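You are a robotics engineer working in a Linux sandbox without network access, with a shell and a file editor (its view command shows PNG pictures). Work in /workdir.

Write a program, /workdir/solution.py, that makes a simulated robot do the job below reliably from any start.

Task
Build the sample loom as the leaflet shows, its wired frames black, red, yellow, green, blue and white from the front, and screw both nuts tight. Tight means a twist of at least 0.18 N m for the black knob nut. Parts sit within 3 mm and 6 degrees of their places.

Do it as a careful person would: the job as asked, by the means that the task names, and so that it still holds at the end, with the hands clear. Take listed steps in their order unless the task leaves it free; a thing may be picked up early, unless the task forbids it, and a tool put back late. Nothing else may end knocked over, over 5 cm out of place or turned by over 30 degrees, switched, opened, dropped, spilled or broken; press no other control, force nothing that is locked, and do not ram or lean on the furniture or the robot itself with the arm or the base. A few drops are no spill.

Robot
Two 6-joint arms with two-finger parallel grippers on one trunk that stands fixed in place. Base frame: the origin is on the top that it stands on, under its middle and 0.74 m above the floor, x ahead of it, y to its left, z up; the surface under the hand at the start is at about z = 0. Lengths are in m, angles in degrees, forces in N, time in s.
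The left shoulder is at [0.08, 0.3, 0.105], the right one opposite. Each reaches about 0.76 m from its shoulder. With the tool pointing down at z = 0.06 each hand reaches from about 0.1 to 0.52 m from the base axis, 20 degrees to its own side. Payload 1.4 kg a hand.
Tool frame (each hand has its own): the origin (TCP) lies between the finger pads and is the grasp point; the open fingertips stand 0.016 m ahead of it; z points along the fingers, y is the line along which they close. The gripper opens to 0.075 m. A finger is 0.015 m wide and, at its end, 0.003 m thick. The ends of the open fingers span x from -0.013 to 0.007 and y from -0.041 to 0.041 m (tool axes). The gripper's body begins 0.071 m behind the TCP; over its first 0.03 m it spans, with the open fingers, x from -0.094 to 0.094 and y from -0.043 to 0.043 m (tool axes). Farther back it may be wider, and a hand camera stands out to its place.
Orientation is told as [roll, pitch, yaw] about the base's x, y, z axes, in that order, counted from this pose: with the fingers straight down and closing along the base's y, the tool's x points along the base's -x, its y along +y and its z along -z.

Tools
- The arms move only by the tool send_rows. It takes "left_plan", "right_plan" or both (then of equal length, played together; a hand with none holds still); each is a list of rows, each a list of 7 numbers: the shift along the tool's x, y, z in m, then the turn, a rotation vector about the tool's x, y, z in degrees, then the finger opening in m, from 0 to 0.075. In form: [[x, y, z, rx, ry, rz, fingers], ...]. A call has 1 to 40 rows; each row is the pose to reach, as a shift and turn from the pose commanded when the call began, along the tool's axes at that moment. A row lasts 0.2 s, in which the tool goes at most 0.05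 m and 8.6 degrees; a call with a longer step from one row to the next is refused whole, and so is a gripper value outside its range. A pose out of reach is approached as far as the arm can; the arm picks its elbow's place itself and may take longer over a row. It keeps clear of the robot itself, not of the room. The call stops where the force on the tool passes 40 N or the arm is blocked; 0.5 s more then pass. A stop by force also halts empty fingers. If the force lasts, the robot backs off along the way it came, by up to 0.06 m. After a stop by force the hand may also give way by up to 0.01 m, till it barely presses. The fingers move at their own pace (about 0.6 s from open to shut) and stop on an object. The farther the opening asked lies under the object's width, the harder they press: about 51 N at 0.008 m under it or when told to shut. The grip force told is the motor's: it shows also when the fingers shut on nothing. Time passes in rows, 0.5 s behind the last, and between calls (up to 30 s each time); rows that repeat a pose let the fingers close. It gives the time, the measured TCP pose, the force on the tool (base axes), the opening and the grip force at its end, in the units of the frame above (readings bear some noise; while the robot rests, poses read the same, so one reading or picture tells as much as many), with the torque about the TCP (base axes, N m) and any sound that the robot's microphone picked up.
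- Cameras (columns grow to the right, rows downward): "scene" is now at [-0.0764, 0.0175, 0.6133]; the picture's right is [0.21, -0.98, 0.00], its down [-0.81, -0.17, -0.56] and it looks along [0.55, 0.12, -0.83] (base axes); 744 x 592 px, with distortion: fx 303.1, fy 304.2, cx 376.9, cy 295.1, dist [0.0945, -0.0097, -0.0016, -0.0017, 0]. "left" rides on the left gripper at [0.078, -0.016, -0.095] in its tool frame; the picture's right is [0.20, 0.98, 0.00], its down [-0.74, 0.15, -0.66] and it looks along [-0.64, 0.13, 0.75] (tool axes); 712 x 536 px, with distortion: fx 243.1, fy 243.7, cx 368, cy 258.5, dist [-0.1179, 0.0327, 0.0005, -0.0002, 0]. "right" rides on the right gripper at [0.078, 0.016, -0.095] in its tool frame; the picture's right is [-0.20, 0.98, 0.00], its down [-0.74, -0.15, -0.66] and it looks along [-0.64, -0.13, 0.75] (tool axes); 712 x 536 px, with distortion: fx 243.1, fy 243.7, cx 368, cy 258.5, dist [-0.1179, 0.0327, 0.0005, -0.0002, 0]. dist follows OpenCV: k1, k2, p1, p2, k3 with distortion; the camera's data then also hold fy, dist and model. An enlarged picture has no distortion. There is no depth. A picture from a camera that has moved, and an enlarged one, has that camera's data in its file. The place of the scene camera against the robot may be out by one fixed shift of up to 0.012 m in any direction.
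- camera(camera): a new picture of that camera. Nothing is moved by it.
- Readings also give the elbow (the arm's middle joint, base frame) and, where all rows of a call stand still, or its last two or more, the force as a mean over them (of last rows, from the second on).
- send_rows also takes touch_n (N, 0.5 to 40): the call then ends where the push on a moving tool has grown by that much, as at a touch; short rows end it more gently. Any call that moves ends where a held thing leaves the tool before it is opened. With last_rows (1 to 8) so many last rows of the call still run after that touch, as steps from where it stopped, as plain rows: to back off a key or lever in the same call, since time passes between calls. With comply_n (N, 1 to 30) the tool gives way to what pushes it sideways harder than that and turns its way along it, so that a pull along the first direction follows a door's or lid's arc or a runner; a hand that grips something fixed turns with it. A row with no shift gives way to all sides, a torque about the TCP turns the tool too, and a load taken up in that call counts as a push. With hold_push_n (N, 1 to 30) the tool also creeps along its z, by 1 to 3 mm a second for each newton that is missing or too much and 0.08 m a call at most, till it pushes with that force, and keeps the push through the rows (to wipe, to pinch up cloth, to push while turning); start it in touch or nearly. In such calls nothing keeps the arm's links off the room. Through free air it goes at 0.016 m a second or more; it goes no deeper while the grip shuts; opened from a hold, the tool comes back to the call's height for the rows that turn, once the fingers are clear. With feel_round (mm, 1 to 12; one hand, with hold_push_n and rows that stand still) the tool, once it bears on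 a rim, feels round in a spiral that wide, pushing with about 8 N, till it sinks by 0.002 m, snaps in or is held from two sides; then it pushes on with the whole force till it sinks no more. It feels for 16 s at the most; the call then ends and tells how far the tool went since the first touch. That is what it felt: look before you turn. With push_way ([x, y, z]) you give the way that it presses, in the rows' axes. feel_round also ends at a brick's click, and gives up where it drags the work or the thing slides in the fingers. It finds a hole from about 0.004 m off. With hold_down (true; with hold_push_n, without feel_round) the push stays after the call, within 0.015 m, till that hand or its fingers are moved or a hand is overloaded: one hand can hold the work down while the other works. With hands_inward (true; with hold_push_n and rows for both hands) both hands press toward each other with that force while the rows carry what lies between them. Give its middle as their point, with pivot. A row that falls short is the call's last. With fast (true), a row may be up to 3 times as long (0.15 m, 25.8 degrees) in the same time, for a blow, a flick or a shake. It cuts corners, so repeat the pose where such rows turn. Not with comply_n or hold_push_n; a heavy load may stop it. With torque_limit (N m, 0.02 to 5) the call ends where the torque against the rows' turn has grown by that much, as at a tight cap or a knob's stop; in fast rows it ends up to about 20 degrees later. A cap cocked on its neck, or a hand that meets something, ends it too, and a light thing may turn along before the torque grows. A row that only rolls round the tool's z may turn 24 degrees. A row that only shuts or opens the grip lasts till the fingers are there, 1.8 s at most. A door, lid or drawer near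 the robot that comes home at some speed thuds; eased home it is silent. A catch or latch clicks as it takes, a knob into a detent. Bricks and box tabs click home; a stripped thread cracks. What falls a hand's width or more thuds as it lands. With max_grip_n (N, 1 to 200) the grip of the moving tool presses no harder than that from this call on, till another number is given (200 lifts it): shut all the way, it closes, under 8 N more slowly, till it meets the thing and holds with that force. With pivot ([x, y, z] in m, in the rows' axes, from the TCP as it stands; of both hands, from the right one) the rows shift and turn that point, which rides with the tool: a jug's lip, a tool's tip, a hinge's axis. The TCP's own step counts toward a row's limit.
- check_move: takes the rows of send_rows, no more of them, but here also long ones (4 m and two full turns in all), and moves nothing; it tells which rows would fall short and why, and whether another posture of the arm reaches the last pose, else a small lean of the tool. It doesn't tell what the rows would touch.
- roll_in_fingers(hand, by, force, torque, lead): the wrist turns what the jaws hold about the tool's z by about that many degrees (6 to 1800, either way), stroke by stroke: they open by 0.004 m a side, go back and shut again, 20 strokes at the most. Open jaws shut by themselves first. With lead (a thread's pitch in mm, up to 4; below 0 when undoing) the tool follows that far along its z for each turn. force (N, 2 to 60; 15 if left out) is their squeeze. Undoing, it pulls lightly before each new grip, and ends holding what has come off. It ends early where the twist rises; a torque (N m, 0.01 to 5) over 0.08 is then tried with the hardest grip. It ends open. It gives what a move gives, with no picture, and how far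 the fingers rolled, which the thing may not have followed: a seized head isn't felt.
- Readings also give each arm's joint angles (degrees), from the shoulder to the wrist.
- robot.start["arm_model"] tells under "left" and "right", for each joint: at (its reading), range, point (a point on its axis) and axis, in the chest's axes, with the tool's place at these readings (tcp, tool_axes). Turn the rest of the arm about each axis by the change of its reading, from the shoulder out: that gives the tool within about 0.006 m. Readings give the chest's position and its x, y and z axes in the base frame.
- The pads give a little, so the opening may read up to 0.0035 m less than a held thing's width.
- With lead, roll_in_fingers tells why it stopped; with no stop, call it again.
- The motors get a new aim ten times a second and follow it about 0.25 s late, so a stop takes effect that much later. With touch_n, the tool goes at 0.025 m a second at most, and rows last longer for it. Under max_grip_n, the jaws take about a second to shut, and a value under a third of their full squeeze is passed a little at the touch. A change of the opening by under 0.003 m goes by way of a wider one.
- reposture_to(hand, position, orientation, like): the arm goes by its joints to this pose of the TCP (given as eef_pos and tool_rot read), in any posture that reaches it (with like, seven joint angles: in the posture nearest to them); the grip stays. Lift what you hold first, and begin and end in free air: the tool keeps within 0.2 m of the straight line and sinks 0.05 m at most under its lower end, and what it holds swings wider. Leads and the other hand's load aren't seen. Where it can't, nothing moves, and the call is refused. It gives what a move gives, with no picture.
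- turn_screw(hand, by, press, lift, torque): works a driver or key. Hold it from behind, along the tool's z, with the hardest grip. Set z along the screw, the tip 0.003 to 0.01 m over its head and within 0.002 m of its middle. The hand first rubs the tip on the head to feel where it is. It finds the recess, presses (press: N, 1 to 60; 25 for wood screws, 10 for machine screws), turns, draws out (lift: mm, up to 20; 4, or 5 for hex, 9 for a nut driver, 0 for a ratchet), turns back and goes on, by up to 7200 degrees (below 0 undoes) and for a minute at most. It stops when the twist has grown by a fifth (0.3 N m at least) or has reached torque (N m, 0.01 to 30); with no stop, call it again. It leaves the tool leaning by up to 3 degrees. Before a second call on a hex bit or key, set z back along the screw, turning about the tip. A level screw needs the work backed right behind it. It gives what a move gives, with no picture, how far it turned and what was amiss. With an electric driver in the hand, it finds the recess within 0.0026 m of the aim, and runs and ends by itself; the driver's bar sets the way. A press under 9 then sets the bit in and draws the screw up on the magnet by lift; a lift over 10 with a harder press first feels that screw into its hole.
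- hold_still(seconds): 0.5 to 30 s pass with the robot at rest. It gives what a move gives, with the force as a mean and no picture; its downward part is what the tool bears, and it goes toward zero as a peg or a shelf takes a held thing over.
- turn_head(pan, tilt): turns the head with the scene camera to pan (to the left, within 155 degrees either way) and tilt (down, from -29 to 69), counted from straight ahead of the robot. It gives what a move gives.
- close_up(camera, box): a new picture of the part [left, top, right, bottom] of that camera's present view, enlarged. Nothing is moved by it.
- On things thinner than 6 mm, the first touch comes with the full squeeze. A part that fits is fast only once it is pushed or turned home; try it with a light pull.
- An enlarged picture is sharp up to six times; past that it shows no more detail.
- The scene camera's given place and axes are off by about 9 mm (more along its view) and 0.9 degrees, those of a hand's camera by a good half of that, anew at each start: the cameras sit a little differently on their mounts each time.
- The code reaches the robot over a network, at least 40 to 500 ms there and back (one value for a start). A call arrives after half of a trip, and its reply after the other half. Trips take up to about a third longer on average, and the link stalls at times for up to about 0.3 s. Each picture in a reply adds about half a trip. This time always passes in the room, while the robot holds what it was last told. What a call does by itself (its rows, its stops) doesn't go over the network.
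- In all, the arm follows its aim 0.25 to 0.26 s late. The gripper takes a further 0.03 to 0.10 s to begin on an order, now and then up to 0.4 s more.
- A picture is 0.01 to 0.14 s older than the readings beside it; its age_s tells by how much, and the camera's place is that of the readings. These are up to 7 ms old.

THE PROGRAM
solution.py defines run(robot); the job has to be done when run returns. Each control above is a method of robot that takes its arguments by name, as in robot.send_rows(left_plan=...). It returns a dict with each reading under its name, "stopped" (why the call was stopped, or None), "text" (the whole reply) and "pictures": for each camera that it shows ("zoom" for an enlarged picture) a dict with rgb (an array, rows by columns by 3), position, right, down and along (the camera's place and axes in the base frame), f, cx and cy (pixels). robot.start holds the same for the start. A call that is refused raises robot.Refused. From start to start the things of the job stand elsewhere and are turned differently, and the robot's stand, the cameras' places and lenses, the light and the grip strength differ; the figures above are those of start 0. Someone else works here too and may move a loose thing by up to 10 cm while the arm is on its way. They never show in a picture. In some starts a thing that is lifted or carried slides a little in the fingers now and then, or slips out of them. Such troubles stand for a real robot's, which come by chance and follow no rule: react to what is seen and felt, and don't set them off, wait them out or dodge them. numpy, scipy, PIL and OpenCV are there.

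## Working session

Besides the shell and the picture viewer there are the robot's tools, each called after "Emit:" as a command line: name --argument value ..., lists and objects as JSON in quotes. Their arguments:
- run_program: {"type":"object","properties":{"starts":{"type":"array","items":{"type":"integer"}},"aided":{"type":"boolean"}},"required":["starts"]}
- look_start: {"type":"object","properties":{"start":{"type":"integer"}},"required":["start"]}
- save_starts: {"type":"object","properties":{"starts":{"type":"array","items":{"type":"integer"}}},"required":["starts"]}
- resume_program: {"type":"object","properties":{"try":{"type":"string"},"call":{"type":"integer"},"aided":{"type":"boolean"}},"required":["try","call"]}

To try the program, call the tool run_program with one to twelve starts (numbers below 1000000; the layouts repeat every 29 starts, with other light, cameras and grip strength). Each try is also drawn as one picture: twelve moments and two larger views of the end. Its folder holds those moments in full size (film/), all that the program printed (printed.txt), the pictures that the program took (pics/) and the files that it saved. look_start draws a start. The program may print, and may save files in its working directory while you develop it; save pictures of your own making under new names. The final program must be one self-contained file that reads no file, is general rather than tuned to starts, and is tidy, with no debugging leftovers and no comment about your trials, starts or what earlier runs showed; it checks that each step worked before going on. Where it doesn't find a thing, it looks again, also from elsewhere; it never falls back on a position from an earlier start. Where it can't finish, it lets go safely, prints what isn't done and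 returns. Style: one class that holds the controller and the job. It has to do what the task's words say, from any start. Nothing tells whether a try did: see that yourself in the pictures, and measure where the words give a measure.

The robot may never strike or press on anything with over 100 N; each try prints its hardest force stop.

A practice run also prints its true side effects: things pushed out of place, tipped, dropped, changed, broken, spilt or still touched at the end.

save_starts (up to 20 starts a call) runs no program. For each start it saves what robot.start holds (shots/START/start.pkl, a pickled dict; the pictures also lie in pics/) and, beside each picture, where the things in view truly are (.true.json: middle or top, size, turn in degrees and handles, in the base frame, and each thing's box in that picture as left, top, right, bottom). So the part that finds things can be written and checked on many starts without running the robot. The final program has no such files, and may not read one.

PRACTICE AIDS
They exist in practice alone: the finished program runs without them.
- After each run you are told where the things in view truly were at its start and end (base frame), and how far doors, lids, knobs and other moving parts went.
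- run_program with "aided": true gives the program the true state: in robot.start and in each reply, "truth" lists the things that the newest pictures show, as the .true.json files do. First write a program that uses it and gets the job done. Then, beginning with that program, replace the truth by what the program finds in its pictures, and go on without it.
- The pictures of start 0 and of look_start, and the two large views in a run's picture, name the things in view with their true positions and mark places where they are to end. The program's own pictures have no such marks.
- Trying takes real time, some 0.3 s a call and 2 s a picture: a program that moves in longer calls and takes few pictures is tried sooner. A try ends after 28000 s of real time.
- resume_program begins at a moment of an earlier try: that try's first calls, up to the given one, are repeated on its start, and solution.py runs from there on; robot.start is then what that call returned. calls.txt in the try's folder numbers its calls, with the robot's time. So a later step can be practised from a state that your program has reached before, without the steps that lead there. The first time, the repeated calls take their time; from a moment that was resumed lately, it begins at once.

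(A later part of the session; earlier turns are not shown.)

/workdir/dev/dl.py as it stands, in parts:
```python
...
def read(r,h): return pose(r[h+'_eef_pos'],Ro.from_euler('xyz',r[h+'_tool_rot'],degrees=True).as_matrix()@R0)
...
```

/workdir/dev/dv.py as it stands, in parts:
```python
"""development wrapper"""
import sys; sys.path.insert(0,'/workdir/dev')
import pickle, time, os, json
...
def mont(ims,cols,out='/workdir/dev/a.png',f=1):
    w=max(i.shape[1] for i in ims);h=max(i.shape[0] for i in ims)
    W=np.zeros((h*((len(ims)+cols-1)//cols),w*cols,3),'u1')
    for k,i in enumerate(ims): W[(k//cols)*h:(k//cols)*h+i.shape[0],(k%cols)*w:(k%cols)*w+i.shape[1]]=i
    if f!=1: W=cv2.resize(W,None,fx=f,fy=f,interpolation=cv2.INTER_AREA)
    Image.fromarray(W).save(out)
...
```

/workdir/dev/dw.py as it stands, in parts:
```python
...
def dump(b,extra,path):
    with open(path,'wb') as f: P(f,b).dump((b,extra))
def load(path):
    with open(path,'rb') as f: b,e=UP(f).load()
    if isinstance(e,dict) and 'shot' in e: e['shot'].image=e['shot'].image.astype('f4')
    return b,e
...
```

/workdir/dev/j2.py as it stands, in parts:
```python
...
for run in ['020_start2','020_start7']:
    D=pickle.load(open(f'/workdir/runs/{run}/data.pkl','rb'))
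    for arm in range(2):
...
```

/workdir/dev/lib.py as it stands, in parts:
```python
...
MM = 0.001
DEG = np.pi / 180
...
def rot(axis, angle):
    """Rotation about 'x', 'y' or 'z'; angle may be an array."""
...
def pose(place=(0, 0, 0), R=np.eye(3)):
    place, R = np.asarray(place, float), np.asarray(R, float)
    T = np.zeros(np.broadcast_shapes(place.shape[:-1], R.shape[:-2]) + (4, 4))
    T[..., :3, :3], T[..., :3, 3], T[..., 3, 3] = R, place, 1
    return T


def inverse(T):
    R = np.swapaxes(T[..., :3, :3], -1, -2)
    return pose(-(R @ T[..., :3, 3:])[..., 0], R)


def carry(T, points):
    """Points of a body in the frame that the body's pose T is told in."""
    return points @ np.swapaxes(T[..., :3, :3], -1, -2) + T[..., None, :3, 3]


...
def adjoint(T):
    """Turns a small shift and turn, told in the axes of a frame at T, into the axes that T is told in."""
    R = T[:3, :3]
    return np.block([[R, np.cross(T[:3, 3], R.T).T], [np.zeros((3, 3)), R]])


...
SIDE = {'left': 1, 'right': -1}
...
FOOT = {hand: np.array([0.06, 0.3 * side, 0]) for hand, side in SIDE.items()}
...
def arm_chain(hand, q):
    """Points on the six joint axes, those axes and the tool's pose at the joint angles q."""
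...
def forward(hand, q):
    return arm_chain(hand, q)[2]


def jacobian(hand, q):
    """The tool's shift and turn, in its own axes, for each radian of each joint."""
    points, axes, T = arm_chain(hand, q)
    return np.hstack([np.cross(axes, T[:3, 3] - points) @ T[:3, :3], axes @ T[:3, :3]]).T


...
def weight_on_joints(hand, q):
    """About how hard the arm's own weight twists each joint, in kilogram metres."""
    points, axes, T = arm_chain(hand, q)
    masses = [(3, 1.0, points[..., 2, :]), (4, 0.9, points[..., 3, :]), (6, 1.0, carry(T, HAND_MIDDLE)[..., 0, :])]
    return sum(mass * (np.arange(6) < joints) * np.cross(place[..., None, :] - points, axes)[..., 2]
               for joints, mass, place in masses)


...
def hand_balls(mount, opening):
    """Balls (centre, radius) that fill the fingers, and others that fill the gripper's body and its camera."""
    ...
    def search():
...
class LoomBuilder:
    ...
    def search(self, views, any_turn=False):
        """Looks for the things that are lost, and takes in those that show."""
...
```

Emit:
run_program --starts '[2,7,13]'

```text
start 2: the program ran to its end; ended at 1323 s after 1092 calls; force stops 0; side effects: none; picture: runs/021_start2/film.png
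truly, at the start (base frame, m): loom base middle [0.389, 0.135, 0.078], turned -93.0 degrees; loom side frame middle [0.335, 0.551, 0.058], turned -88.0 degrees; loom side frame middle [0.355, 0.472, 0.064], turned -90.0 degrees; red heddle shaft middle [0.458, -0.092, 0.047], turned -90.0 degrees; yellow heddle shaft middle [0.353, -0.092, 0.047], turned -90.0 degrees; green heddle shaft middle [0.493, -0.092, 0.047], turned -90.0 degrees; blue heddle shaft middle [0.423, -0.092, 0.047], turned -90.0 degrees; black reed middle [0.528, -0.092, 0.047], turned -90.0 degrees; white raddle middle [0.388, -0.092, 0.047], turned -90.0 degrees; purple warp beam middle [0.153, -0.154, 0.016], turned 3.0 degrees; bare cloth beam middle [0.168, 0.067, 0.016], turned -90.0 degrees; cross bar middle [0.298, 0.366, 0.008], turned 1.0 degrees; cross bar middle [0.247, 0.419, 0.008], turned 2.0 degrees; top rail middle [0.319, 0.307, 0.006], turned 2.0 degrees; black knob nut middle [0.487, 0.322, 0.008], turned -94.0 degrees; black knob nut middle [0.413, 0.412, 0.008], turned -97.0 degrees
truly, at the end (base frame, m): loom base middle [0.389, 0.135, 0.078], turned -93.0 degrees; loom side frame middle [0.335, 0.551, 0.058], turned -88.0 degrees; loom side frame middle [0.355, 0.472, 0.064], turned -90.0 degrees; red heddle shaft middle [0.458, -0.092, 0.047], turned -90.0 degrees; yellow heddle shaft middle [0.353, -0.092, 0.047], turned -90.0 degrees; green heddle shaft middle [0.493, -0.092, 0.047], turned -90.0 degrees; blue heddle shaft middle [0.423, -0.092, 0.047], turned -90.0 degrees; black reed middle [0.528, -0.092, 0.047], turned -90.0 degrees; white raddle middle [0.388, -0.092, 0.047], turned -90.0 degrees; purple warp beam middle [0.153, -0.154, 0.016], turned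 3.0 degrees; bare cloth beam middle [0.168, 0.067, 0.016], turned -90.0 degrees; cross bar middle [0.298, 0.366, 0.008], turned 1.0 degrees; cross bar middle [0.247, 0.419, 0.008], turned 2.0 degrees; top rail middle [0.319, 0.307, 0.006], turned 2.0 degrees; black knob nut middle [0.487, 0.322, 0.008], turned -94.0 degrees; black knob nut middle [0.413, 0.412, 0.008], turned -97.0 degrees

start 7: the program ran to its end; ended at 1064 s after 1092 calls; force stops 0; side effects: none; picture: runs/021_start7/film.png
truly, at the start (base frame, m): loom base middle [0.385, 0.03, 0.078], turned -93.0 degrees; loom side frame middle [0.355, 0.424, 0.064], turned -90.0 degrees; loom side frame middle [0.355, 0.372, 0.064], turned -90.0 degrees; red heddle shaft middle [0.457, -0.192, 0.047], turned -90.0 degrees; yellow heddle shaft middle [0.352, -0.192, 0.047], turned -90.0 degrees; green heddle shaft middle [0.492, -0.192, 0.047], turned -90.0 degrees; blue heddle shaft middle [0.422, -0.192, 0.047], turned -90.0 degrees; black reed middle [0.527, -0.192, 0.047], turned -90.0 degrees; white raddle middle [0.387, -0.192, 0.047], turned -90.0 degrees; purple warp beam middle [0.164, 0.067, 0.016], turned 97.0 degrees; bare cloth beam middle [0.22, -0.178, 0.016], turned -168.0 degrees; cross bar middle [0.279, 0.28, 0.008], turned 2.0 degrees; cross bar middle [0.291, 0.328, 0.008], turned -3.0 degrees; top rail middle [0.231, 0.203, 0.006], turned 7.0 degrees; black knob nut middle [0.414, 0.285, 0.008], turned -93.0 degrees; black knob nut middle [0.51, 0.29, 0.008], turned 68.0 degrees
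truly, at the end (base frame, m): loom base middle [0.385, 0.03, 0.078], turned -93.0 degrees; loom side frame middle [0.355, 0.424, 0.064], turned -90.0 degrees; loom side frame middle [0.355, 0.372, 0.064], turned -90.0 degrees; red heddle shaft middle [0.457, -0.192, 0.047], turned -90.0 degrees; yellow heddle shaft middle [0.352, -0.192, 0.047], turned -90.0 degrees; green heddle shaft middle [0.492, -0.192, 0.047], turned -90.0 degrees; blue heddle shaft middle [0.422, -0.192, 0.047], turned -90.0 degrees; black reed middle [0.527, -0.192, 0.047], turned -90.0 degrees; white raddle middle [0.387, -0.192, 0.047], turned -90.0 degrees; purple warp beam middle [0.164, 0.067, 0.016], turned 97.0 degrees; bare cloth beam middle [0.22, -0.178, 0.016], turned -168.0 degrees; cross bar middle [0.279, 0.28, 0.008], turned 2.0 degrees; cross bar middle [0.291, 0.328, 0.008], turned -3.0 degrees; top rail middle [0.231, 0.203, 0.006], turned 7.0 degrees; black knob nut middle [0.414, 0.285, 0.008], turned -93.0 degrees; black knob nut middle [0.51, 0.29, 0.008], turned 68.0 degrees

start 13: the program ran to its end; ended at 943 s after 1093 calls; force stops 0; side effects: none; picture: runs/021_start13/film.png
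truly, at the start (base frame, m): loom base middle [0.342, 0.146, 0.078], turned -91.0 degrees; loom side frame middle [0.334, 0.551, 0.058], turned -87.0 degrees; loom side frame middle [0.355, 0.472, 0.064], turned -90.0 degrees; red heddle shaft middle [0.457, -0.092, 0.047], turned -90.0 degrees; yellow heddle shaft middle [0.352, -0.092, 0.047], turned -90.0 degrees; green heddle shaft middle [0.492, -0.092, 0.047], turned -90.0 degrees; blue heddle shaft middle [0.422, -0.092, 0.047], turned -90.0 degrees; black reed middle [0.527, -0.092, 0.047], turned -90.0 degrees; white raddle middle [0.387, -0.092, 0.047], turned -90.0 degrees; purple warp beam middle [0.66, -0.047, 0.016], turned -81.0 degrees; bare cloth beam middle [0.132, -0.102, 0.016], turned 134.0 degrees; cross bar middle [0.266, 0.371, 0.008], turned -1.0 degrees; cross bar middle [0.226, 0.412, 0.008], turned -177.0 degrees; top rail middle [0.34, 0.307, 0.006], turned 0.0 degrees; black knob nut middle [0.409, 0.406, 0.008], turned 5.0 degrees; black knob nut middle [0.433, 0.358, 0.008], turned -91.0 degrees
truly, at the end (base frame, m): loom base middle [0.342, 0.146, 0.078], turned -91.0 degrees; loom side frame middle [0.334, 0.551, 0.058], turned -87.0 degrees; loom side frame middle [0.355, 0.472, 0.064], turned -90.0 degrees; red heddle shaft middle [0.457, -0.092, 0.047], turned -90.0 degrees; yellow heddle shaft middle [0.352, -0.092, 0.047], turned -90.0 degrees; green heddle shaft middle [0.492, -0.092, 0.047], turned -90.0 degrees; blue heddle shaft middle [0.422, -0.092, 0.047], turned -90.0 degrees; black reed middle [0.527, -0.092, 0.047], turned -90.0 degrees; white raddle middle [0.387, -0.092, 0.047], turned -90.0 degrees; purple warp beam middle [0.66, -0.047, 0.016], turned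 -81.0 degrees; bare cloth beam middle [0.132, -0.102, 0.016], turned 134.0 degrees; cross bar middle [0.266, 0.371, 0.008], turned -1.0 degrees; cross bar middle [0.226, 0.412, 0.008], turned -177.0 degrees; top rail middle [0.34, 0.307, 0.006], turned 0.0 degrees; black knob nut middle [0.409, 0.406, 0.008], turned 5.0 degrees; black knob nut middle [0.433, 0.358, 0.008], turned -91.0 degrees
```

```bash
cd /workdir; cat > dev/j3.py <<'E'
import sys; sys.path.insert(0,'/workdir/dev')
from dv import *
from collections import Counter
import re
P=[]
allX=[[] for _ in range(6)]
for run in ['021_start2','021_start7','021_start13']:
    D,pr=pickle.load(open(f'/workdir/runs/{run}/data.pkl','rb')); P+=pr
    for hand in SIDE:
        d=[x for x in D if x['hand']==hand]
        beh=np.array([x['q1']-x['r1'] for x in d]); mv=np.array([x['r1']-x['r0'] for x in d]); q=np.array([x['r1'] for x in d]); way=np.sign([x['q1']-x['q0'] for x in d])
        W=weight_on_joints(hand,q); s=''
        for j in range(6):
            ok=(np.abs(mv[:,j])>0.3)&(np.abs(beh).max(1)<2.5)
            X=np.c_[np.ones(len(d)),W[:,j],way[:,j],way[:,j]*np.abs(W[:,j]),way[:,j]*np.exp(-np.abs(mv[:,j])/1.5)]
            allX[j].append(np.c_[X,beh[:,j]][ok])
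            c=np.linalg.lstsq(X[ok][:,[0,2]],beh[ok,j],rcond=None)[0]; s+='  %5.2f %4.2f ±%.2f'%(*c,np.std(beh[ok,j]-X[ok][:,[0,2]]@c))
        print(run,hand[0],s)
for j in range(6):
    A=np.vstack(allX[j]); c=np.linalg.lstsq(A[:,:-1],A[:,-1],rcond=None)[0]; print('j',j+1,c,'res %.3f'%np.std(A[:,-1]-A[:,:-1]@c),'W',np.percentile(A[:,1],[5,50,95]))
print(Counter(tuple(p['reply']) for p in P))
for p in P[:40]:
    if 'body' in p['reply']['text']: print(p['reply']); break
print(Counter(re.sub(r'[\d.]+','#',m) for p in P for m in set(re.findall(r'row \d+: ([^;]*);',p['reply']['text']))))
E
python3 dev/j3.py
```

```text
021_start2 l    0.05 0.26 ±0.13   0.04 0.53 ±0.22  -0.30 0.47 ±0.27   0.11 0.44 ±0.25  -0.05 0.37 ±0.19  -0.03 0.37 ±0.18
021_start2 r    0.03 0.21 ±0.15   0.05 0.38 ±0.21  -0.28 0.43 ±0.25   0.13 0.46 ±0.21  -0.04 0.40 ±0.22  -0.03 0.31 ±0.19
021_start7 l    0.07 0.25 ±0.13  -0.00 0.50 ±0.21  -0.23 0.47 ±0.27   0.02 0.50 ±0.26  -0.03 0.38 ±0.20  -0.02 0.31 ±0.16
021_start7 r   -0.04 0.23 ±0.18  -0.10 0.49 ±0.27  -0.04 0.44 ±0.29  -0.01 0.48 ±0.24   0.00 0.35 ±0.20   0.02 0.35 ±0.20
021_start13 l    0.01 0.22 ±0.18  -0.03 0.49 ±0.26  -0.08 0.45 ±0.35  -0.09 0.48 ±0.29   0.02 0.32 ±0.22   0.02 0.36 ±0.20
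021_start13 r   -0.01 0.25 ±0.15  -0.14 0.51 ±0.28   0.20 0.47 ±0.40  -0.26 0.51 ±0.28   0.01 0.38 ±0.21   0.03 0.37 ±0.17
j 1 [ 0.02  0.    0.27  0.   -0.07] res 0.158 W [0. 0. 0.]
j 2 [ 0.01 -0.12  0.29  0.57 -0.16] res 0.218 W [0.02 0.47 0.78]
j 3 [-0.14  0.05  0.06  0.81 -0.02] res 0.355 W [0.46 0.5  0.55]
j 4 [ 0.09 -1.47  0.41  2.05 -0.24] res 0.282 W [0.04 0.07 0.1 ]
j 5 [-0.01 -0.67  0.37  4.6  -0.17] res 0.201 W [-0.03 -0.    0.03]
j 6 [  0.     0.06   0.42 -47.22  -0.14] res 0.182 W [-0. -0.  0.]
Counter({('stopped', 'text', 'every row is in reach'): 1334, ('stopped', 'text', 'left hand would fall short'): 243, ('stopped', 'text', 'right hand would fall short'): 223})
{'stopped': None, 'text': "left hand would fall short: row 8, 9, 10, 11, 12 (row 8: the arm would meet the robot's body; short by 0.013 m and 1.0 degrees; no clear posture reaches the last pose from here)", 'left hand would fall short': "row 8, 9, 10, 11, 12 (row 8: the arm would meet the robot's body; short by 0.013 m and 1.0 degrees; no clear posture reaches the last pose from here)"}
Counter({"the arm would meet the robot's body": 442, 'joint # at its end (# is at the shoulder)': 23, 'joint #, # at its end (# is at the shoulder)': 1})
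```

```bash
cd /workdir; cat > dev/j4.py <<'E'
import sys; sys.path.insert(0,'/workdir/dev')
from dv import *
for run,hand in [('021_start13','right'),('021_start2','left')]:
    D,pr=pickle.load(open(f'/workdir/runs/{run}/data.pkl','rb'))
    d=[x for x in D if x['hand']==hand]
    beh=np.array([x['q1']-x['r1'] for x in d]); mv=np.array([x['r1']-x['r0'] for x in d]); q=np.array([x['r1'] for x in d]); way=np.sign([x['q1']-x['q0'] for x in d])
    W=weight_on_joints(hand,q); play=np.array([.25,.27,.46,.5,.38,.35])+np.abs(W)*[0,.55,0,0,0,0]
    r=np.where(np.abs(mv)>0.3,beh-way*play,np.nan); c=np.array([x['c'] for x in d])
    for k in np.unique(c[:,0],return_index=True)[1][np.argsort(np.unique(c[:,0],return_index=True)[1])][::2]:
        m=c[:,0]==c[k,0]; mean=np.nanmean(r[m],0); T=forward(hand,c[k])
        print(k,c[k].round(0),mean,'world',adjoint(pose(R=T[:3,:3]))@jacobian(hand,c[k])@mean*DEG*U)
E
python3 dev/j4.py
```

```text
0 [ 15. -21.  96.  74.  44.  50.] [ 0.03 -0.12 -0.12 -0.03  0.1  -0.05] world [-0.3   0.32  1.25  0.16 -0.2   0.05]
18 [  1. -25.  98.  68. -30. -31.] [-0.04 -0.03  0.04 -0.2  -0.01  0.  ] world [ 0.49 -0.2   0.3  -0.   -0.19 -0.05]
36 [36. 18. 62. 61.  2.  3.] [-0.   -0.1   0.08 -0.18 -0.02  0.01] world [ 0.28  0.1   0.65  0.1  -0.18 -0.  ]
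54 [-6. -7. 91. 73. 41. 57.] [ 0.06 -0.05  0.19 -0.36 -0.01  0.03] world [ 0.77  0.2  -0.35 -0.04 -0.24  0.08]
72 [-9. 13. 64. 78. 14. 27.] [ 0.01 -0.15  0.17 -0.3   0.06  0.08] world [ 0.57  0.12  0.43 -0.02 -0.3   0.11]
90 [ 40. -15. 102.  45.  10.   9.] [-0.09 -0.13  0.33 -0.38  0.16  0.11] world [ 0.32  0.06 -0.47  0.15 -0.14  0.1 ]
108 [  4. -43. 110.  61.   5.   4.] [-0.05 -0.14  0.21 -0.23  0.16  0.09] world [ 0.2   0.22 -0.2   0.04 -0.17  0.13]
126 [10. -0. 85. 57. 20. 24.] [ 0.01 -0.13  0.17 -0.14 -0.07  0.02] world [-0.14 -0.14  0.   -0.04 -0.12 -0.01]
144 [-28. -29.  93.  79.   3.   4.] [-0.14 -0.02  0.17 -0.11  0.1   0.02] world [ 0.06 -0.27 -0.63  0.08  0.01 -0.07]
162 [-17. -16.  95.  51. -17. -14.] [ 0.02 -0.19  0.35 -0.41  0.    0.05] world [ 0.28  0.02 -0.22 -0.1  -0.21  0.06]
180 [26. 21. 59. 61.  3.  4.] [-0.01 -0.26  0.24 -0.27 -0.06  0.06] world [ 0.04 -0.27  1.11  0.05 -0.3   0.  ]
198 [-33. -37. 110.  63. -23. -23.] [-0.02 -0.06  0.02 -0.24 -0.01 -0.07] world [ 0.52 -0.38  0.63 -0.13 -0.28 -0.07]
0 [-34.  17.  65.  62.  -4.  -6.] [ 0.02  0.08 -0.12  0.06 -0.06  0.01] world [ 0.16 -0.1   0.02 -0.03  0.05  0.  ]
18 [-17.   7.  78.  75. -47. -64.] [ 0.   -0.11 -0.12 -0.13  0.02  0.08] world [ 0.44 -0.08  1.33 -0.08 -0.29  0.06]
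36 [ -9. -14.  98.  43.   6.   4.] [ 0.06 -0.16 -0.3  -0.04  0.   -0.04] world [ 0.24  0.39  3.15 -0.05 -0.49  0.04]
54 [ 35.  21.  59.  72. -28. -41.] [-0.01 -0.15 -0.29  0.18 -0.   -0.11] world [-0.26 -0.25  2.42  0.22 -0.24 -0.1 ]
72 [-1. 16. 62. 67. 34. 39.] [ 0.03  0.21 -0.4   0.17 -0.02 -0.08] world [ 0.59  0.19  0.49  0.02  0.02 -0.03]
90 [-18.   2.  86.  59. -38. -44.] [ 0.08 -0.07 -0.17  0.06  0.02 -0.16] world [ 0.46  0.53  1.31 -0.01 -0.29 -0.01]
108 [ 20.  15.  60.  76. -25. -38.] [-0.04  0.09 -0.39  0.13 -0.04  0.04] world [ 0.48 -0.25  1.33  0.   -0.16 -0.03]
126 [ -6.  -4.  79.  75. -26. -37.] [ 0.07  0.08 -0.32  0.13 -0.08 -0.05] world [ 0.34  0.16  1.21 -0.06 -0.13 -0.  ]
144 [ 17. -45. 113.  58.   7.   5.] [ 0.15  0.17 -0.23 -0.   -0.02 -0.03] world [ 0.39  0.64  0.93  0.03 -0.05  0.11]
162 [-48.   8.  76.  57.   6.   7.] [ 0.09 -0.05 -0.37  0.14 -0.05  0.  ] world [ 0.54  0.2   2.32 -0.23 -0.16  0.07]
180 [-44. -13.  91.  68. -21. -27.] [ 0.22  0.07 -0.46  0.22 -0.19 -0.17] world [ 0.73  0.27  2.   -0.2  -0.12 -0.01]
198 [ 6. 14. 59. 76. -5. -8.] [ 0.08  0.05 -0.55  0.14 -0.12 -0.04] world [ 0.53  0.26  2.37 -0.05 -0.37 -0.02]
```

```bash
cd /workdir; cat > dev/c1.py <<'E'
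import sys; sys.path.insert(0,'/workdir/dev')
from dv import *
import re
Q=[];Y=[]
for run in ['021_start2','021_start7','021_start13']:
    for p in pickle.load(open(f'/workdir/runs/{run}/data.pkl','rb'))[1]:
        t=p['reply']['text']; path=p['path']*([1,1,1,1,1,1] if p['hand']=='left' else [-1,1,1,1,-1,-1])
        m=re.search(r'\(row (\d+): the arm would meet',t)
        if 'every row' in t: Q+=list(path[6:]); Y+=[0]*6
        elif m:
            k=int(m.group(1))-1; Q+=list(path[max(0,k-3):k+1]); Y+=[0]*(k-max(0,k-3))+[1]
Q=np.array(Q);Y=np.array(Y); print(len(Y),Y.sum()); pickle.dump((Q,Y),open('dev/self.pkl','wb'))
pts,_,T=arm_chain('left',Q)
def seg(p,a,b):
    d=b-a; t=np.clip(((p-a)*d).sum(-1)/np.maximum((d*d).sum(-1),1e-12),0,1); return np.linalg.norm(p-a-t[...,None]*d,axis=-1)
F=FOOT['left']
body={}
for h in (0,0.03,0.06,0.1,0.14): body['foot%.2f'%h]=(F,F+[0,0,h])
body['upper']=(pts[:,1],pts[:,2]); body['mast']=(np.zeros(3),np.array([0,0,.5])); body['shoulder']=(pts[:,1],pts[:,1]); body['bar']=(np.array([0.06,0.3,0.05]),np.array([0.06,-0.3,0.05]))
feat={}
for x in range(-100,101,20):
  for y in (-40,0,40):
    for z in (10,-20,-50,-70,-90,-110,-140,-170,-200,-240):
        p=carry(T,np.array([[x,y,z]])*MM)[:,0]
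        for n,(a,b) in body.items(): feat[x,y,z,n]=seg(p,a,b)
left=Y==1
for it in range(10):
    best=max(((left&(v<np.sort(v[Y==0])[2])).sum(),k) for k,v in feat.items())
    v=feat[best[1]]; th=np.sort(v[Y==0])[2]; left&=~(v<th); print(best,'%.3f'%th,left.sum())
E
python3 dev/c1.py
```

```text
9772 442
(np.int64(77), (-40, 0, -20, 'foot0.06')) 0.129 365
(np.int64(47), (100, -40, -110, 'upper')) 0.036 318
(np.int64(32), (-20, 40, -70, 'upper')) 0.073 286
(np.int64(31), (100, 0, -110, 'upper')) 0.038 255
(np.int64(31), (0, -40, -70, 'upper')) 0.069 224
(np.int64(18), (-40, 40, -50, 'bar')) 0.052 206
(np.int64(12), (-60, 0, -110, 'foot0.14')) 0.118 194
(np.int64(8), (100, 0, -70, 'shoulder')) 0.033 186
(np.int64(8), (0, 0, -20, 'bar')) 0.038 178
(np.int64(8), (-20, -40, -50, 'foot0.10')) 0.090 170
```

```bash
cd /workdir; cat > dev/c2.py <<'E'
import sys; sys.path.insert(0,'/workdir/dev')
from dv import *
Q,Y=pickle.load(open('dev/self.pkl','rb'))
pts,_,T=arm_chain('left',Q); F=FOOT['left']
mount=pose([0.078,-0.016,-0.095],np.c_[[.2,.98,0],[-.74,.15,-.66],[-.64,.13,.75]])
fing,hous=hand_balls(mount,0.04)
groups={'fing':fing,'plate':hous[:42],'motor':hous[42:46],'cam':hous[46:47],'strut':hous[47:]}
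def boxd(frames,balls,lo,hi):
    p=carry(inverse(frames)@T,balls[:,:3]); lo,hi=np.array(lo)*MM,np.array(hi)*MM
    be=np.abs(p-(lo+hi)/2)-(hi-lo)/2
    return (np.linalg.norm(np.maximum(be,0),axis=-1)+np.minimum(be.max(-1),0)-balls[:,3]).min(1)
swing=pose(F,rot('z',Q[:,0])); upper=pose(pts[:,1],rot('z',Q[:,0])@rot('y',Q[:,1]))
parts={'fplate':(pose(F),(-36,-100,0),(36,100,8)),'col':(pose(F),(-36,-36,0),(36,36,60)),'sh':(swing,(-20,-45,60),(55,45,140)),'up':(upper,(-32,-35,0),(32,35,264)),'mast':(pose(),(-30,-30,0),(30,30,500))}
feat={(g,n):boxd(fr,b,lo,hi) for g,b in groups.items() for n,(fr,lo,hi) in parts.items()}
left=Y==1
for it in range(9):
    best=max(((left&(v<np.sort(v[Y==0])[8])).sum(),k) for k,v in feat.items())
    v=feat[best[1]]; th=np.sort(v[Y==0])[8]; left&=~(v<th); print(best,'%.3f'%th,left.sum())
print(Q[left][:15].round(0)); 
for i in np.flatnonzero(left)[:15]: print(sorted((round(float(v[i])*1000),k) for k,v in feat.items())[:3], (T[i,:3,3]-F)*1000)
E
python3 dev/c2.py
```

```text
(np.int64(55), ('strut', 'up')) 0.005 387
(np.int64(50), ('plate', 'sh')) 0.007 337
(np.int64(26), ('fing', 'fplate')) 0.014 311
(np.int64(19), ('fing', 'col')) 0.036 292
(np.int64(13), ('cam', 'sh')) -0.014 279
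(np.int64(10), ('fing', 'mast')) 0.043 269
(np.int64(9), ('plate', 'up')) 0.021 260
(np.int64(9), ('motor', 'fplate')) 0.074 251
(np.int64(8), ('strut', 'col')) 0.032 243
[[  21.  -40.  137.   58.   -6.  -10.]
 [   3.  -32.  143.   41.   -6.  -10.]
 [ -29.  -27.  137.   59.   -2.  -17.]
 [ -58.  -32.  143.   43.  -12.  -21.]
 [ -92.  -31.  148.   64.   18.  -62.]
 [ -93.  -51.  160.   47.   39.   51.]
 [  -1.  -28.  145.   70.   26.  100.]
 [  61.  -25.  146.   63.   -6.   56.]
 [  42.  -14.  137.   61.    1.   -5.]
 [ -36.  -25.  146.   62.   -5.   51.]
 [ -37.  -30.  145.   66.   -8.   83.]
 [ -61.  -22.  145.   59.    3.  -39.]
 [  64.  -39.  146.   71.   -8.   85.]
 [  37.  -37.  156.   37.  -30.  -48.]
 [ -80.  -32.  144.   63.    6. -103.]]
[(-1, ('cam', 'sh')), (-1, ('cam', 'up')), (10, ('strut', 'sh'))] [157.06  49.97 103.59]
[(5, ('cam', 'sh')), (14, ('cam', 'up')), (16, ('strut', 'sh'))] [206.8    0.96  66.33]
[(-7, ('cam', 'sh')), (-5, ('cam', 'up')), (4, ('strut', 'sh'))] [136.2  -68.16  65.46]
[(2, ('cam', 'sh')), (10, ('cam', 'up')), (13, ('strut', 'sh'))] [  89.31 -177.11   63.46]
[(11, ('plate', 'sh')), (18, ('fing', 'sh')), (22, ('plate', 'up'))] [  85.45 -106.58   52.62]
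[(13, ('cam', 'sh')), (14, ('plate', 'sh')), (16, ('motor', 'sh'))] [  70.28 -138.55   33.04]
[(24, ('plate', 'sh')), (27, ('fing', 'sh')), (33, ('motor', 'sh'))] [121.39  32.25  37.96]
[(19, ('fing', 'sh')), (19, ('plate', 'sh')), (26, ('plate', 'up'))] [100.15  68.78  35.2 ]
[(-9, ('cam', 'sh')), (-5, ('cam', 'up')), (2, ('strut', 'sh'))] [98.9  94.97 42.28]
[(20, ('fing', 'fplate')), (23, ('fing', 'sh')), (23, ('plate', 'sh'))] [  64.57 -105.64   36.5 ]
[(29, ('plate', 'sh')), (32, ('fing', 'fplate')), (34, ('fing', 'sh'))] [  61.8  -128.52   52.  ]
[(7, ('cam', 'sh')), (10, ('strut', 'sh')), (17, ('cam', 'up'))] [ 90.08 -84.    30.2 ]
[(11, ('plate', 'sh')), (16, ('fing', 'sh')), (20, ('motor', 'sh'))] [109.44  70.26  62.93]
[(9, ('cam', 'sh')), (20, ('strut', 'sh')), (26, ('cam', 'fplate'))] [170.88  62.88  23.09]
[(36, ('plate', 'sh')), (43, ('plate', 'up')), (46, ('motor', 'sh'))] [  86.71 -144.23   57.27]
```

```bash
cd /workdir; cat > dev/c3.py <<'E'
exec(open('/workdir/dev/c2.py').read().split("left=Y==1")[0])
from scipy.optimize import minimize
keys=list(feat); Fm=np.array([feat[k] for k in keys]).T*1000
def report(c):
    for lo,hi in zip([-99,-10,0,5,10,15,20,25,30,35,40,50],[-10,0,5,10,15,20,25,30,35,40,50,999]):
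        m=(c>lo)&(c<=hi); print('(%d,%d] %d/%d'%(lo,hi,Y[m].sum(),m.sum()),end='  ')
    print()
report(Fm.min(1))
def loss(o):
    c=-3*np.log(np.exp(-(Fm-o)/3).sum(1)); return np.logaddexp(0,np.where(Y==1,c,-c)/5).sum()+1e-3*(o**2).sum()
o=minimize(loss,np.zeros(len(keys)),method='L-BFGS-B').x
print({k:round(v) for k,v in zip(keys,o)}); report((Fm-o).min(1))
E
python3 dev/c3.py
```

```text
(-99,-10] 88/123  (-10,0] 59/165  (0,5] 46/135  (5,10] 58/203  (10,15] 54/294  (15,20] 48/282  (20,25] 43/317  (25,30] 25/310  (30,35] 11/340  (35,40] 6/372  (40,50] 4/811  (50,999] 0/6420  
{('fing', 'fplate'): 23, ('fing', 'col'): 0, ('fing', 'sh'): -1, ('fing', 'up'): 1, ('fing', 'mast'): 1, ('plate', 'fplate'): 42, ('plate', 'col'): 0, ('plate', 'sh'): 18, ('plate', 'up'): 2, ('plate', 'mast'): 12, ('motor', 'fplate'): 0, ('motor', 'col'): 0, ('motor', 'sh'): -13, ('motor', 'up'): -1, ('motor', 'mast'): -26, ('cam', 'fplate'): 17, ('cam', 'col'): 18, ('cam', 'sh'): -16, ('cam', 'up'): -4, ('cam', 'mast'): -21, ('strut', 'fplate'): 0, ('strut', 'col'): 0, ('strut', 'sh'): -14, ('strut', 'up'): 5, ('strut', 'mast'): -12}
(-99,-10] 97/120  (-10,0] 159/243  (0,5] 87/187  (5,10] 59/210  (10,15] 23/224  (15,20] 11/286  (20,25] 4/284  (25,30] 1/349  (30,35] 1/389  (35,40] 0/369  (40,50] 0/770  (50,999] 0/6341  
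```

```bash
cd /workdir; grep -E 'find|MARK s12|PICK rail|see .* rail' runs/019_start1/printed.txt | awk '$1<12 || $1>470' | cut -c1-140 | head -60; ls runs/019_start1/pics | sed -n '1,8p'; ls runs/019_start1/pics | grep png | awk -F_ '$1>=478 && $1<=530' | tr '\n' ' '
```

```text
   9   21.1   find base True [373.97 216.71   0.  ] -1.8
   9   21.1   find leaflet True [545.74 367.46  -0.09] 1.8
   9   21.1   find full rack True [436.16  -0.68   0.02] -0.7
   9   21.1   find side True [362.22 539.93  -0.21] -2.2
   9   21.1   find side True [369.8  646.51  -0.02] 1.3
   9   21.1   find warp True [278.32 -48.13  16.01] 1.4
   9   21.1   find cloth True [219.98 -22.62  16.04] -4.9
   9   21.1   find rail False  
   9   21.1   find bar True [306.7  461.33   7.99] -90.5
   9   21.1   find bar True [214.29 502.53   7.99] -92.4
   9   21.1   find nut True [326.19 382.7    8.01] 0.0
   9   21.1   find nut True [475.52 461.32   8.02] 0.0
   9   21.1   find stand False  
 476  771.6 MARK s12_15
 481  783.9   find rail False  
 481  783.9   find stand True [352.71 601.81  -0.09] -0.8
 481  783.9   find rail False  
 483  797.3   find rail False  
 485  802.6   find rail False  
 487  806.6   find rail False  
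 489  811.2   find rail False  
 491  816.0   find rail False  
 493  820.9   find rail False  
 495  828.0   find rail False  
 497  833.8   find rail False  
 499  840.5   find rail False  
 501  846.6   find rail False  
 505  865.7   find rail False  
 507  871.3   find rail False  
 509  877.9   find rail False  
 511  883.5   find rail False  
 511  883.5 MARK s12_16
 515  890.9   find rail False  
 515  890.9   find rail False  
 517  903.3   find rail False  
 519  908.4   find rail False  
 521  912.4   find rail False  
 523  917.2   find rail False  
 525  922.2   find rail True [125.18 565.36   5.99] -0.7
 525  922.2 PICK rail left cost 4.6 grip [-0.   54.21 12.68] [ 0.    0.64 -0.77] [-1.  0.  0.]
 527  928.7   see left rail OK score 0.40 sup 0.42 n 167 [-2.1 -1.4 -3.7 | -0.05 0.26 -0.01] cpu 0.1
 530  932.3   see left rail OK score 0.42 sup 0.44 n 162 [-0.6 -0.1 -2.6 | 0.01 0.16 -0.04] cpu 0.1
 540  944.8 MARK s12_17
 540  944.8 PICK rail left cost 4.7 grip [-0.   54.84 13.11] [ 0.    0.57 -0.82] [-1.  0.  0.]
 542  947.4   see left rail OK score 0.36 sup 0.36 n 171 [-0.8 -2.2 -0.1 | -0.20 0.27 0.37] cpu 0.2
 544  949.7   see left rail OK score 0.43 sup 0.44 n 164 [0.0 -1.0 -1.2 | -0.19 0.14 -0.42] cpu 0.1
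 554  962.2 MARK s12_18
 554  962.2 PICK rail left cost 4.7 grip [-0.   54.21 12.68] [ 0.    0.64 -0.77] [-1.  0.  0.]
 556  965.0   see left rail OK score 0.42 sup 0.42 n 169 [-1.4 -1.3 -0.3 | -0.37 0.17 0.17] cpu 0.1
 561  970.6   see left rail OK score 0.41 sup 0.42 n 158 [0.7 -1.0 -0.8 | -0.24 0.09 -0.49] cpu 0.1
 571  983.1 MARK s12_19
 571  983.1 PICK rail left cost 4.7 grip [-0.   54.21 12.68] [ 0.    0.64 -0.77] [-1.  0.  0.]
 573  984.9   see left rail OK score 0.36 sup 0.36 n 168 [-0.3 -0.7 0.6 | 0.04 0.14 0.45] cpu 0.1
 576  988.5   see left rail OK score 0.42 sup 0.44 n 162 [0.7 -0.6 -1.9 | 0.12 0.09 -0.48] cpu 0.1
 586 1000.8 MARK s12_20
 586 1000.8 PICK rail left cost 4.7 grip [-0.   54.21 12.68] [ 0.    0.64 -0.77] [-1.  0.  0.]
 588 1002.5   see left rail OK score 0.38 sup 0.38 n 172 [0.4 0.0 -0.6 | 0.22 0.13 0.25] cpu 0.1
 591 1006.1   see left rail OK score 0.43 sup 0.44 n 160 [-0.1 -0.8 -1.8 | 0.03 0.05 -0.43] cpu 0.1
 601 1018.4 MARK s12_21
 601 1018.4 PICK rail left cost 4.7 grip [-0.   54.21 12.68] [ 0.    0.64 -0.77] [-1.  0.  0.]
000_left.json
000_left.png
000_right.json
000_right.png
000_scene.json
000_scene.png
010_zoom.json
010_zoom.png
478_zoom.png 479_zoom.png 481_zoom.png 484_zoom.png 491_zoom.png 493_zoom.png 494_zoom.png 495_zoom.png 502_zoom.png 503_zoom.png 509_zoom.png 510_zoom.png 516_zoom.png 517_zoom.png 520_zoom.png 521_zoom.png 525_zoom.png 526_zoom.png 527_zoom.png 529_zoom.png 
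```

```bash
cd /workdir; python3 - <<'E'
import sys; sys.path.insert(0,'/workdir/dev')
from dv import *
fs=['010','481','484','491','493','525']
mont([np.array(Image.open(f'/workdir/runs/019_start1/pics/{f}_zoom.png').convert('RGB').resize((640,490))) for f in fs],3,f=0.8)
E
```

```text
(no output)
```

View /workdir/dev/a.png

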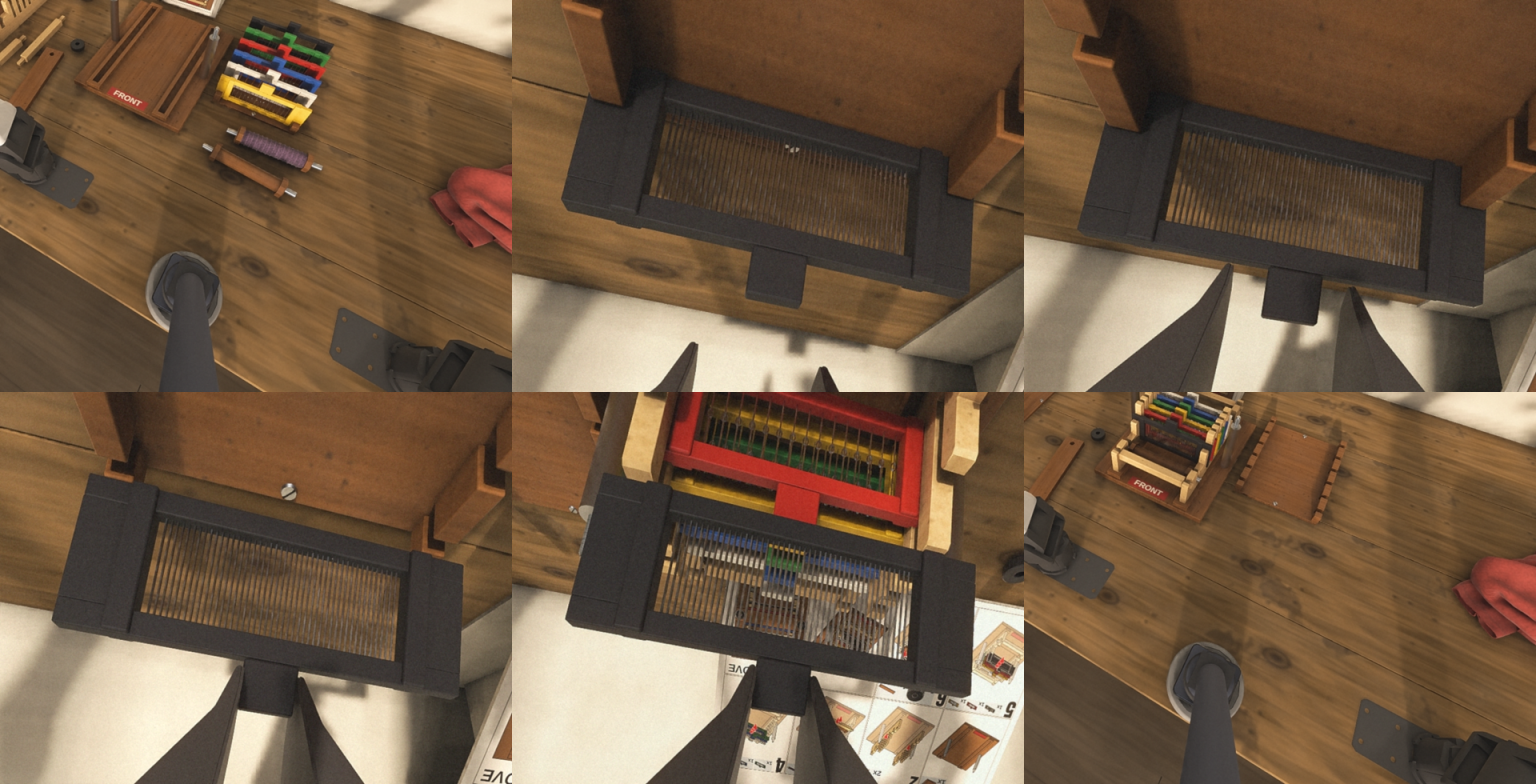

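```bash
cd /workdir; python3 - <<'E'
import sys; sys.path.insert(0,'/workdir/dev')
from dv import *
import glob
fs=sorted(glob.glob('/workdir/runs/019_start1/pics/*_zoom.png')); fs=[f for f in fs if 527<int(f.split('/')[-1][:3])<600]
print([f.split('/')[-1][:3] for f in fs])
mont([np.array(Image.open(f).convert('RGB').resize((640,490))) for f in fs[:12]],4,f=0.6)
E
```

```text
['529', '531', '533', '535', '537', '539', '542', '544', '546', '548', '552', '554', '557', '559', '561', '562', '563', '565', '567', '569', '571', '574', '576', '579', '591', '593']
```

View /workdir/dev/a.png

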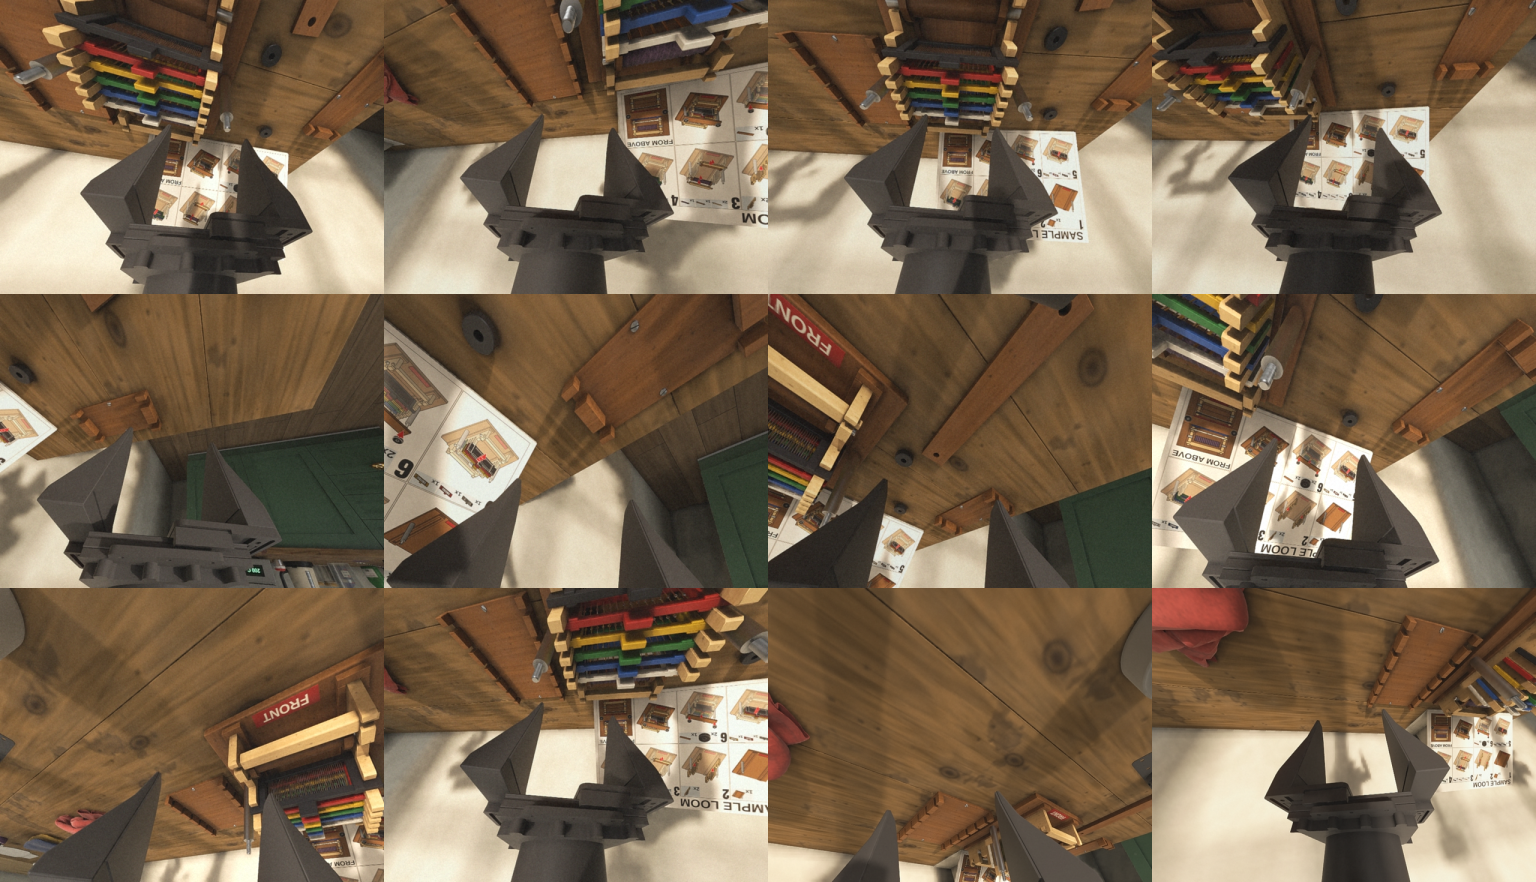

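```bash
cd /workdir; cat > dev/sc.py <<'E'
import sys,glob,re,numpy as np
from collections import defaultdict
D=defaultdict(list)
for f in glob.glob(f'/workdir/runs/{sys.argv[1]}_start*/printed.txt'):
    ph='survey';k=0
    for l in open(f):
        if 'PICK' in l: ph='insp1'
        elif re.search(r'send_rows.* w [\d.]+ [2-9]\d\.\d',l): ph='held'
        elif re.search(r'send_rows.* w [\d.]+ 0\.\d',l) and ph=='held': ph='after'
        m=re.search(r'see (\w+) (\S+) (OK|FAIL) (None|score ([-\d.]+))',l)
        if m:
            n=m.group(2); n='frame' if n in('white','blue','green','yellow','red') else 'marks' if 'base' in n else n
            D[n,'scene' if m.group(1)=='scene' else 'hand',ph].append(float(m.group(5)) if m.group(5) else np.nan)
            if ph=='insp1': ph='insp2'
for k in sorted(D):
    v=np.array(D[k]); g=v[~np.isnan(v)]
    print('%-7s %-6s %-6s n %3d none %2d'%(*k,len(v),len(v)-len(g)),np.sort(g)[:5].round(2),np.percentile(g,[25,50,90]).round(2) if len(g) else '')
E
python3 dev/sc.py 019
```

```text
bar     hand   after  n  13 none  0 [0.55 0.56 0.57 0.58 0.62] [0.58 0.63 0.72]
bar     hand   held   n 108 none  0 [0.43 0.43 0.43 0.43 0.44] [0.52 0.56 0.65]
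bar     hand   insp1  n  20 none  0 [0.59 0.6  0.61 0.62 0.64] [0.65 0.66 0.72]
bar     hand   insp2  n  20 none  0 [0.5  0.53 0.56 0.61 0.62] [0.62 0.63 0.67]
bar     scene  after  n  13 none  0 [0.31 0.38 0.38 0.43 0.44] [0.43 0.5  0.58]
bar     scene  held   n  75 none  0 [0.39 0.4  0.4  0.4  0.4 ] [0.45 0.48 0.53]
black   hand   after  n   4 none  0 [0.52 0.54 0.56 0.57] [0.54 0.55 0.57]
black   hand   held   n  43 none  0 [0.53 0.53 0.53 0.54 0.54] [0.55 0.56 0.68]
black   hand   insp1  n   4 none  0 [0.57 0.64 0.66 0.66] [0.62 0.65 0.66]
black   hand   insp2  n   4 none  0 [0.54 0.64 0.66 0.66] [0.62 0.65 0.66]
black   scene  after  n   4 none  0 [0.51 0.52 0.55 0.64] [0.52 0.54 0.61]
black   scene  held   n  32 none  0 [0.42 0.5  0.5  0.5  0.53] [0.56 0.63 0.65]
cloth   hand   after  n   7 none  0 [0.42 0.48 0.48 0.51 0.53] [0.48 0.51 0.59]
cloth   hand   held   n  39 none  0 [0.19 0.4  0.4  0.4  0.44] [0.46 0.49 0.57]
cloth   hand   insp1  n   7 none  0 [0.45 0.49 0.52 0.55 0.58] [0.5  0.55 0.6 ]
cloth   hand   insp2  n   7 none  0 [0.45 0.49 0.52 0.56 0.57] [0.5  0.56 0.59]
cloth   scene  after  n   7 none  0 [0.41 0.42 0.42 0.43 0.43] [0.42 0.43 0.44]
cloth   scene  held   n  24 none  0 [0.29 0.3  0.34 0.34 0.36] [0.36 0.42 0.48]
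finger+finger hand   survey n  16 none  0 [0.51 0.52 0.56 0.56 0.56] [0.56 0.61 0.64]
frame   hand   after  n  22 none  0 [0.57 0.58 0.58 0.59 0.59] [0.6  0.62 0.69]
frame   hand   held   n 215 none  1 [0.34 0.35 0.35 0.35 0.36] [0.52 0.61 0.69]
frame   hand   insp1  n  23 none  0 [0.55 0.58 0.58 0.62 0.62] [0.62 0.64 0.67]
frame   hand   insp2  n  23 none  0 [0.58 0.58 0.59 0.59 0.59] [0.6  0.63 0.68]
frame   scene  after  n  22 none  0 [0.2  0.48 0.5  0.52 0.52] [0.53 0.56 0.65]
frame   scene  held   n 157 none  0 [0.18 0.18 0.18 0.19 0.2 ] [0.54 0.6  0.67]
marks   hand   after  n 105 none  0 [0.48 0.51 0.53 0.53 0.54] [0.56 0.58 0.66]
marks   hand   held   n 446 none  0 [0.18 0.18 0.21 0.22 0.22] [0.58 0.62 0.66]
marks   hand   survey n  14 none  0 [0.64 0.64 0.64 0.65 0.67] [0.66 0.7  0.72]
marks   scene  after  n 105 none  0 [0.4  0.47 0.52 0.52 0.52] [0.57 0.59 0.65]
marks   scene  held   n 446 none  0 [-0.02  0.03  0.06  0.07  0.1 ] [0.55 0.59 0.64]
nut     hand   after  n  35 none  0 [0.66 0.67 0.68 0.68 0.68] [0.7  0.72 0.75]
nut     hand   held   n  72 none  0 [0.42 0.43 0.43 0.44 0.47] [0.56 0.62 0.8 ]
nut     hand   insp1  n  11 none  0 [0.16 0.51 0.54 0.54 0.54] [0.54 0.56 0.6 ]
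nut     hand   insp2  n  10 none  0 [0.58 0.62 0.62 0.68 0.7 ] [0.64 0.7  0.73]
nut     scene  after  n  35 none 23 [0.5  0.52 0.52 0.52 0.53] [0.52 0.54 0.58]
nut     scene  held   n  45 none  1 [0.09 0.09 0.11 0.12 0.13] [0.44 0.54 0.69]
rail    hand   after  n   3 none  0 [0.61 0.64 0.76] [0.62 0.64 0.74]
rail    hand   held   n  27 none  0 [0.58 0.58 0.59 0.59 0.6 ] [0.61 0.63 0.75]
rail    hand   insp1  n  10 none  0 [0.35 0.36 0.36 0.36 0.38] [0.36 0.39 0.66]
rail    hand   insp2  n  10 none  0 [0.39 0.41 0.41 0.42 0.42] [0.41 0.42 0.6 ]
rail    scene  after  n   3 none  0 [0.55 0.56 0.57] [0.56 0.56 0.57]
rail    scene  held   n  21 none  0 [0.53 0.53 0.54 0.55 0.56] [0.56 0.59 0.65]
side    hand   after  n  14 none  0 [0.36 0.37 0.38 0.4  0.42] [0.4  0.44 0.49]
side    hand   held   n  99 none  0 [0.39 0.39 0.4  0.4  0.41] [0.44 0.48 0.53]
side    hand   insp1  n  22 none  0 [0.22 0.24 0.24 0.27 0.28] [0.34 0.42 0.47]
side    hand   insp2  n  17 none  0 [0.26 0.35 0.41 0.42 0.42] [0.42 0.44 0.5 ]
side    scene  after  n  14 none  0 [0.26 0.32 0.36 0.4  0.44] [0.41 0.5  0.57]
side    scene  held   n  69 none  0 [0.21 0.24 0.24 0.25 0.26] [0.41 0.56 0.69]
warp    hand   after  n   7 none  0 [0.52 0.57 0.57 0.57 0.57] [0.57 0.57 0.59]
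warp    hand   held   n  37 none  0 [0.44 0.44 0.44 0.45 0.45] [0.5  0.53 0.58]
warp    hand   insp1  n   7 none  0 [0.44 0.45 0.48 0.54 0.56] [0.46 0.54 0.57]
warp    hand   insp2  n   7 none  0 [0.45 0.49 0.49 0.54 0.55] [0.49 0.54 0.56]
warp    scene  after  n   7 none  0 [0.31 0.33 0.38 0.43 0.44] [0.36 0.43 0.48]
warp    scene  held   n  23 none  0 [0.28 0.32 0.35 0.35 0.42] [0.43 0.46 0.51]
```

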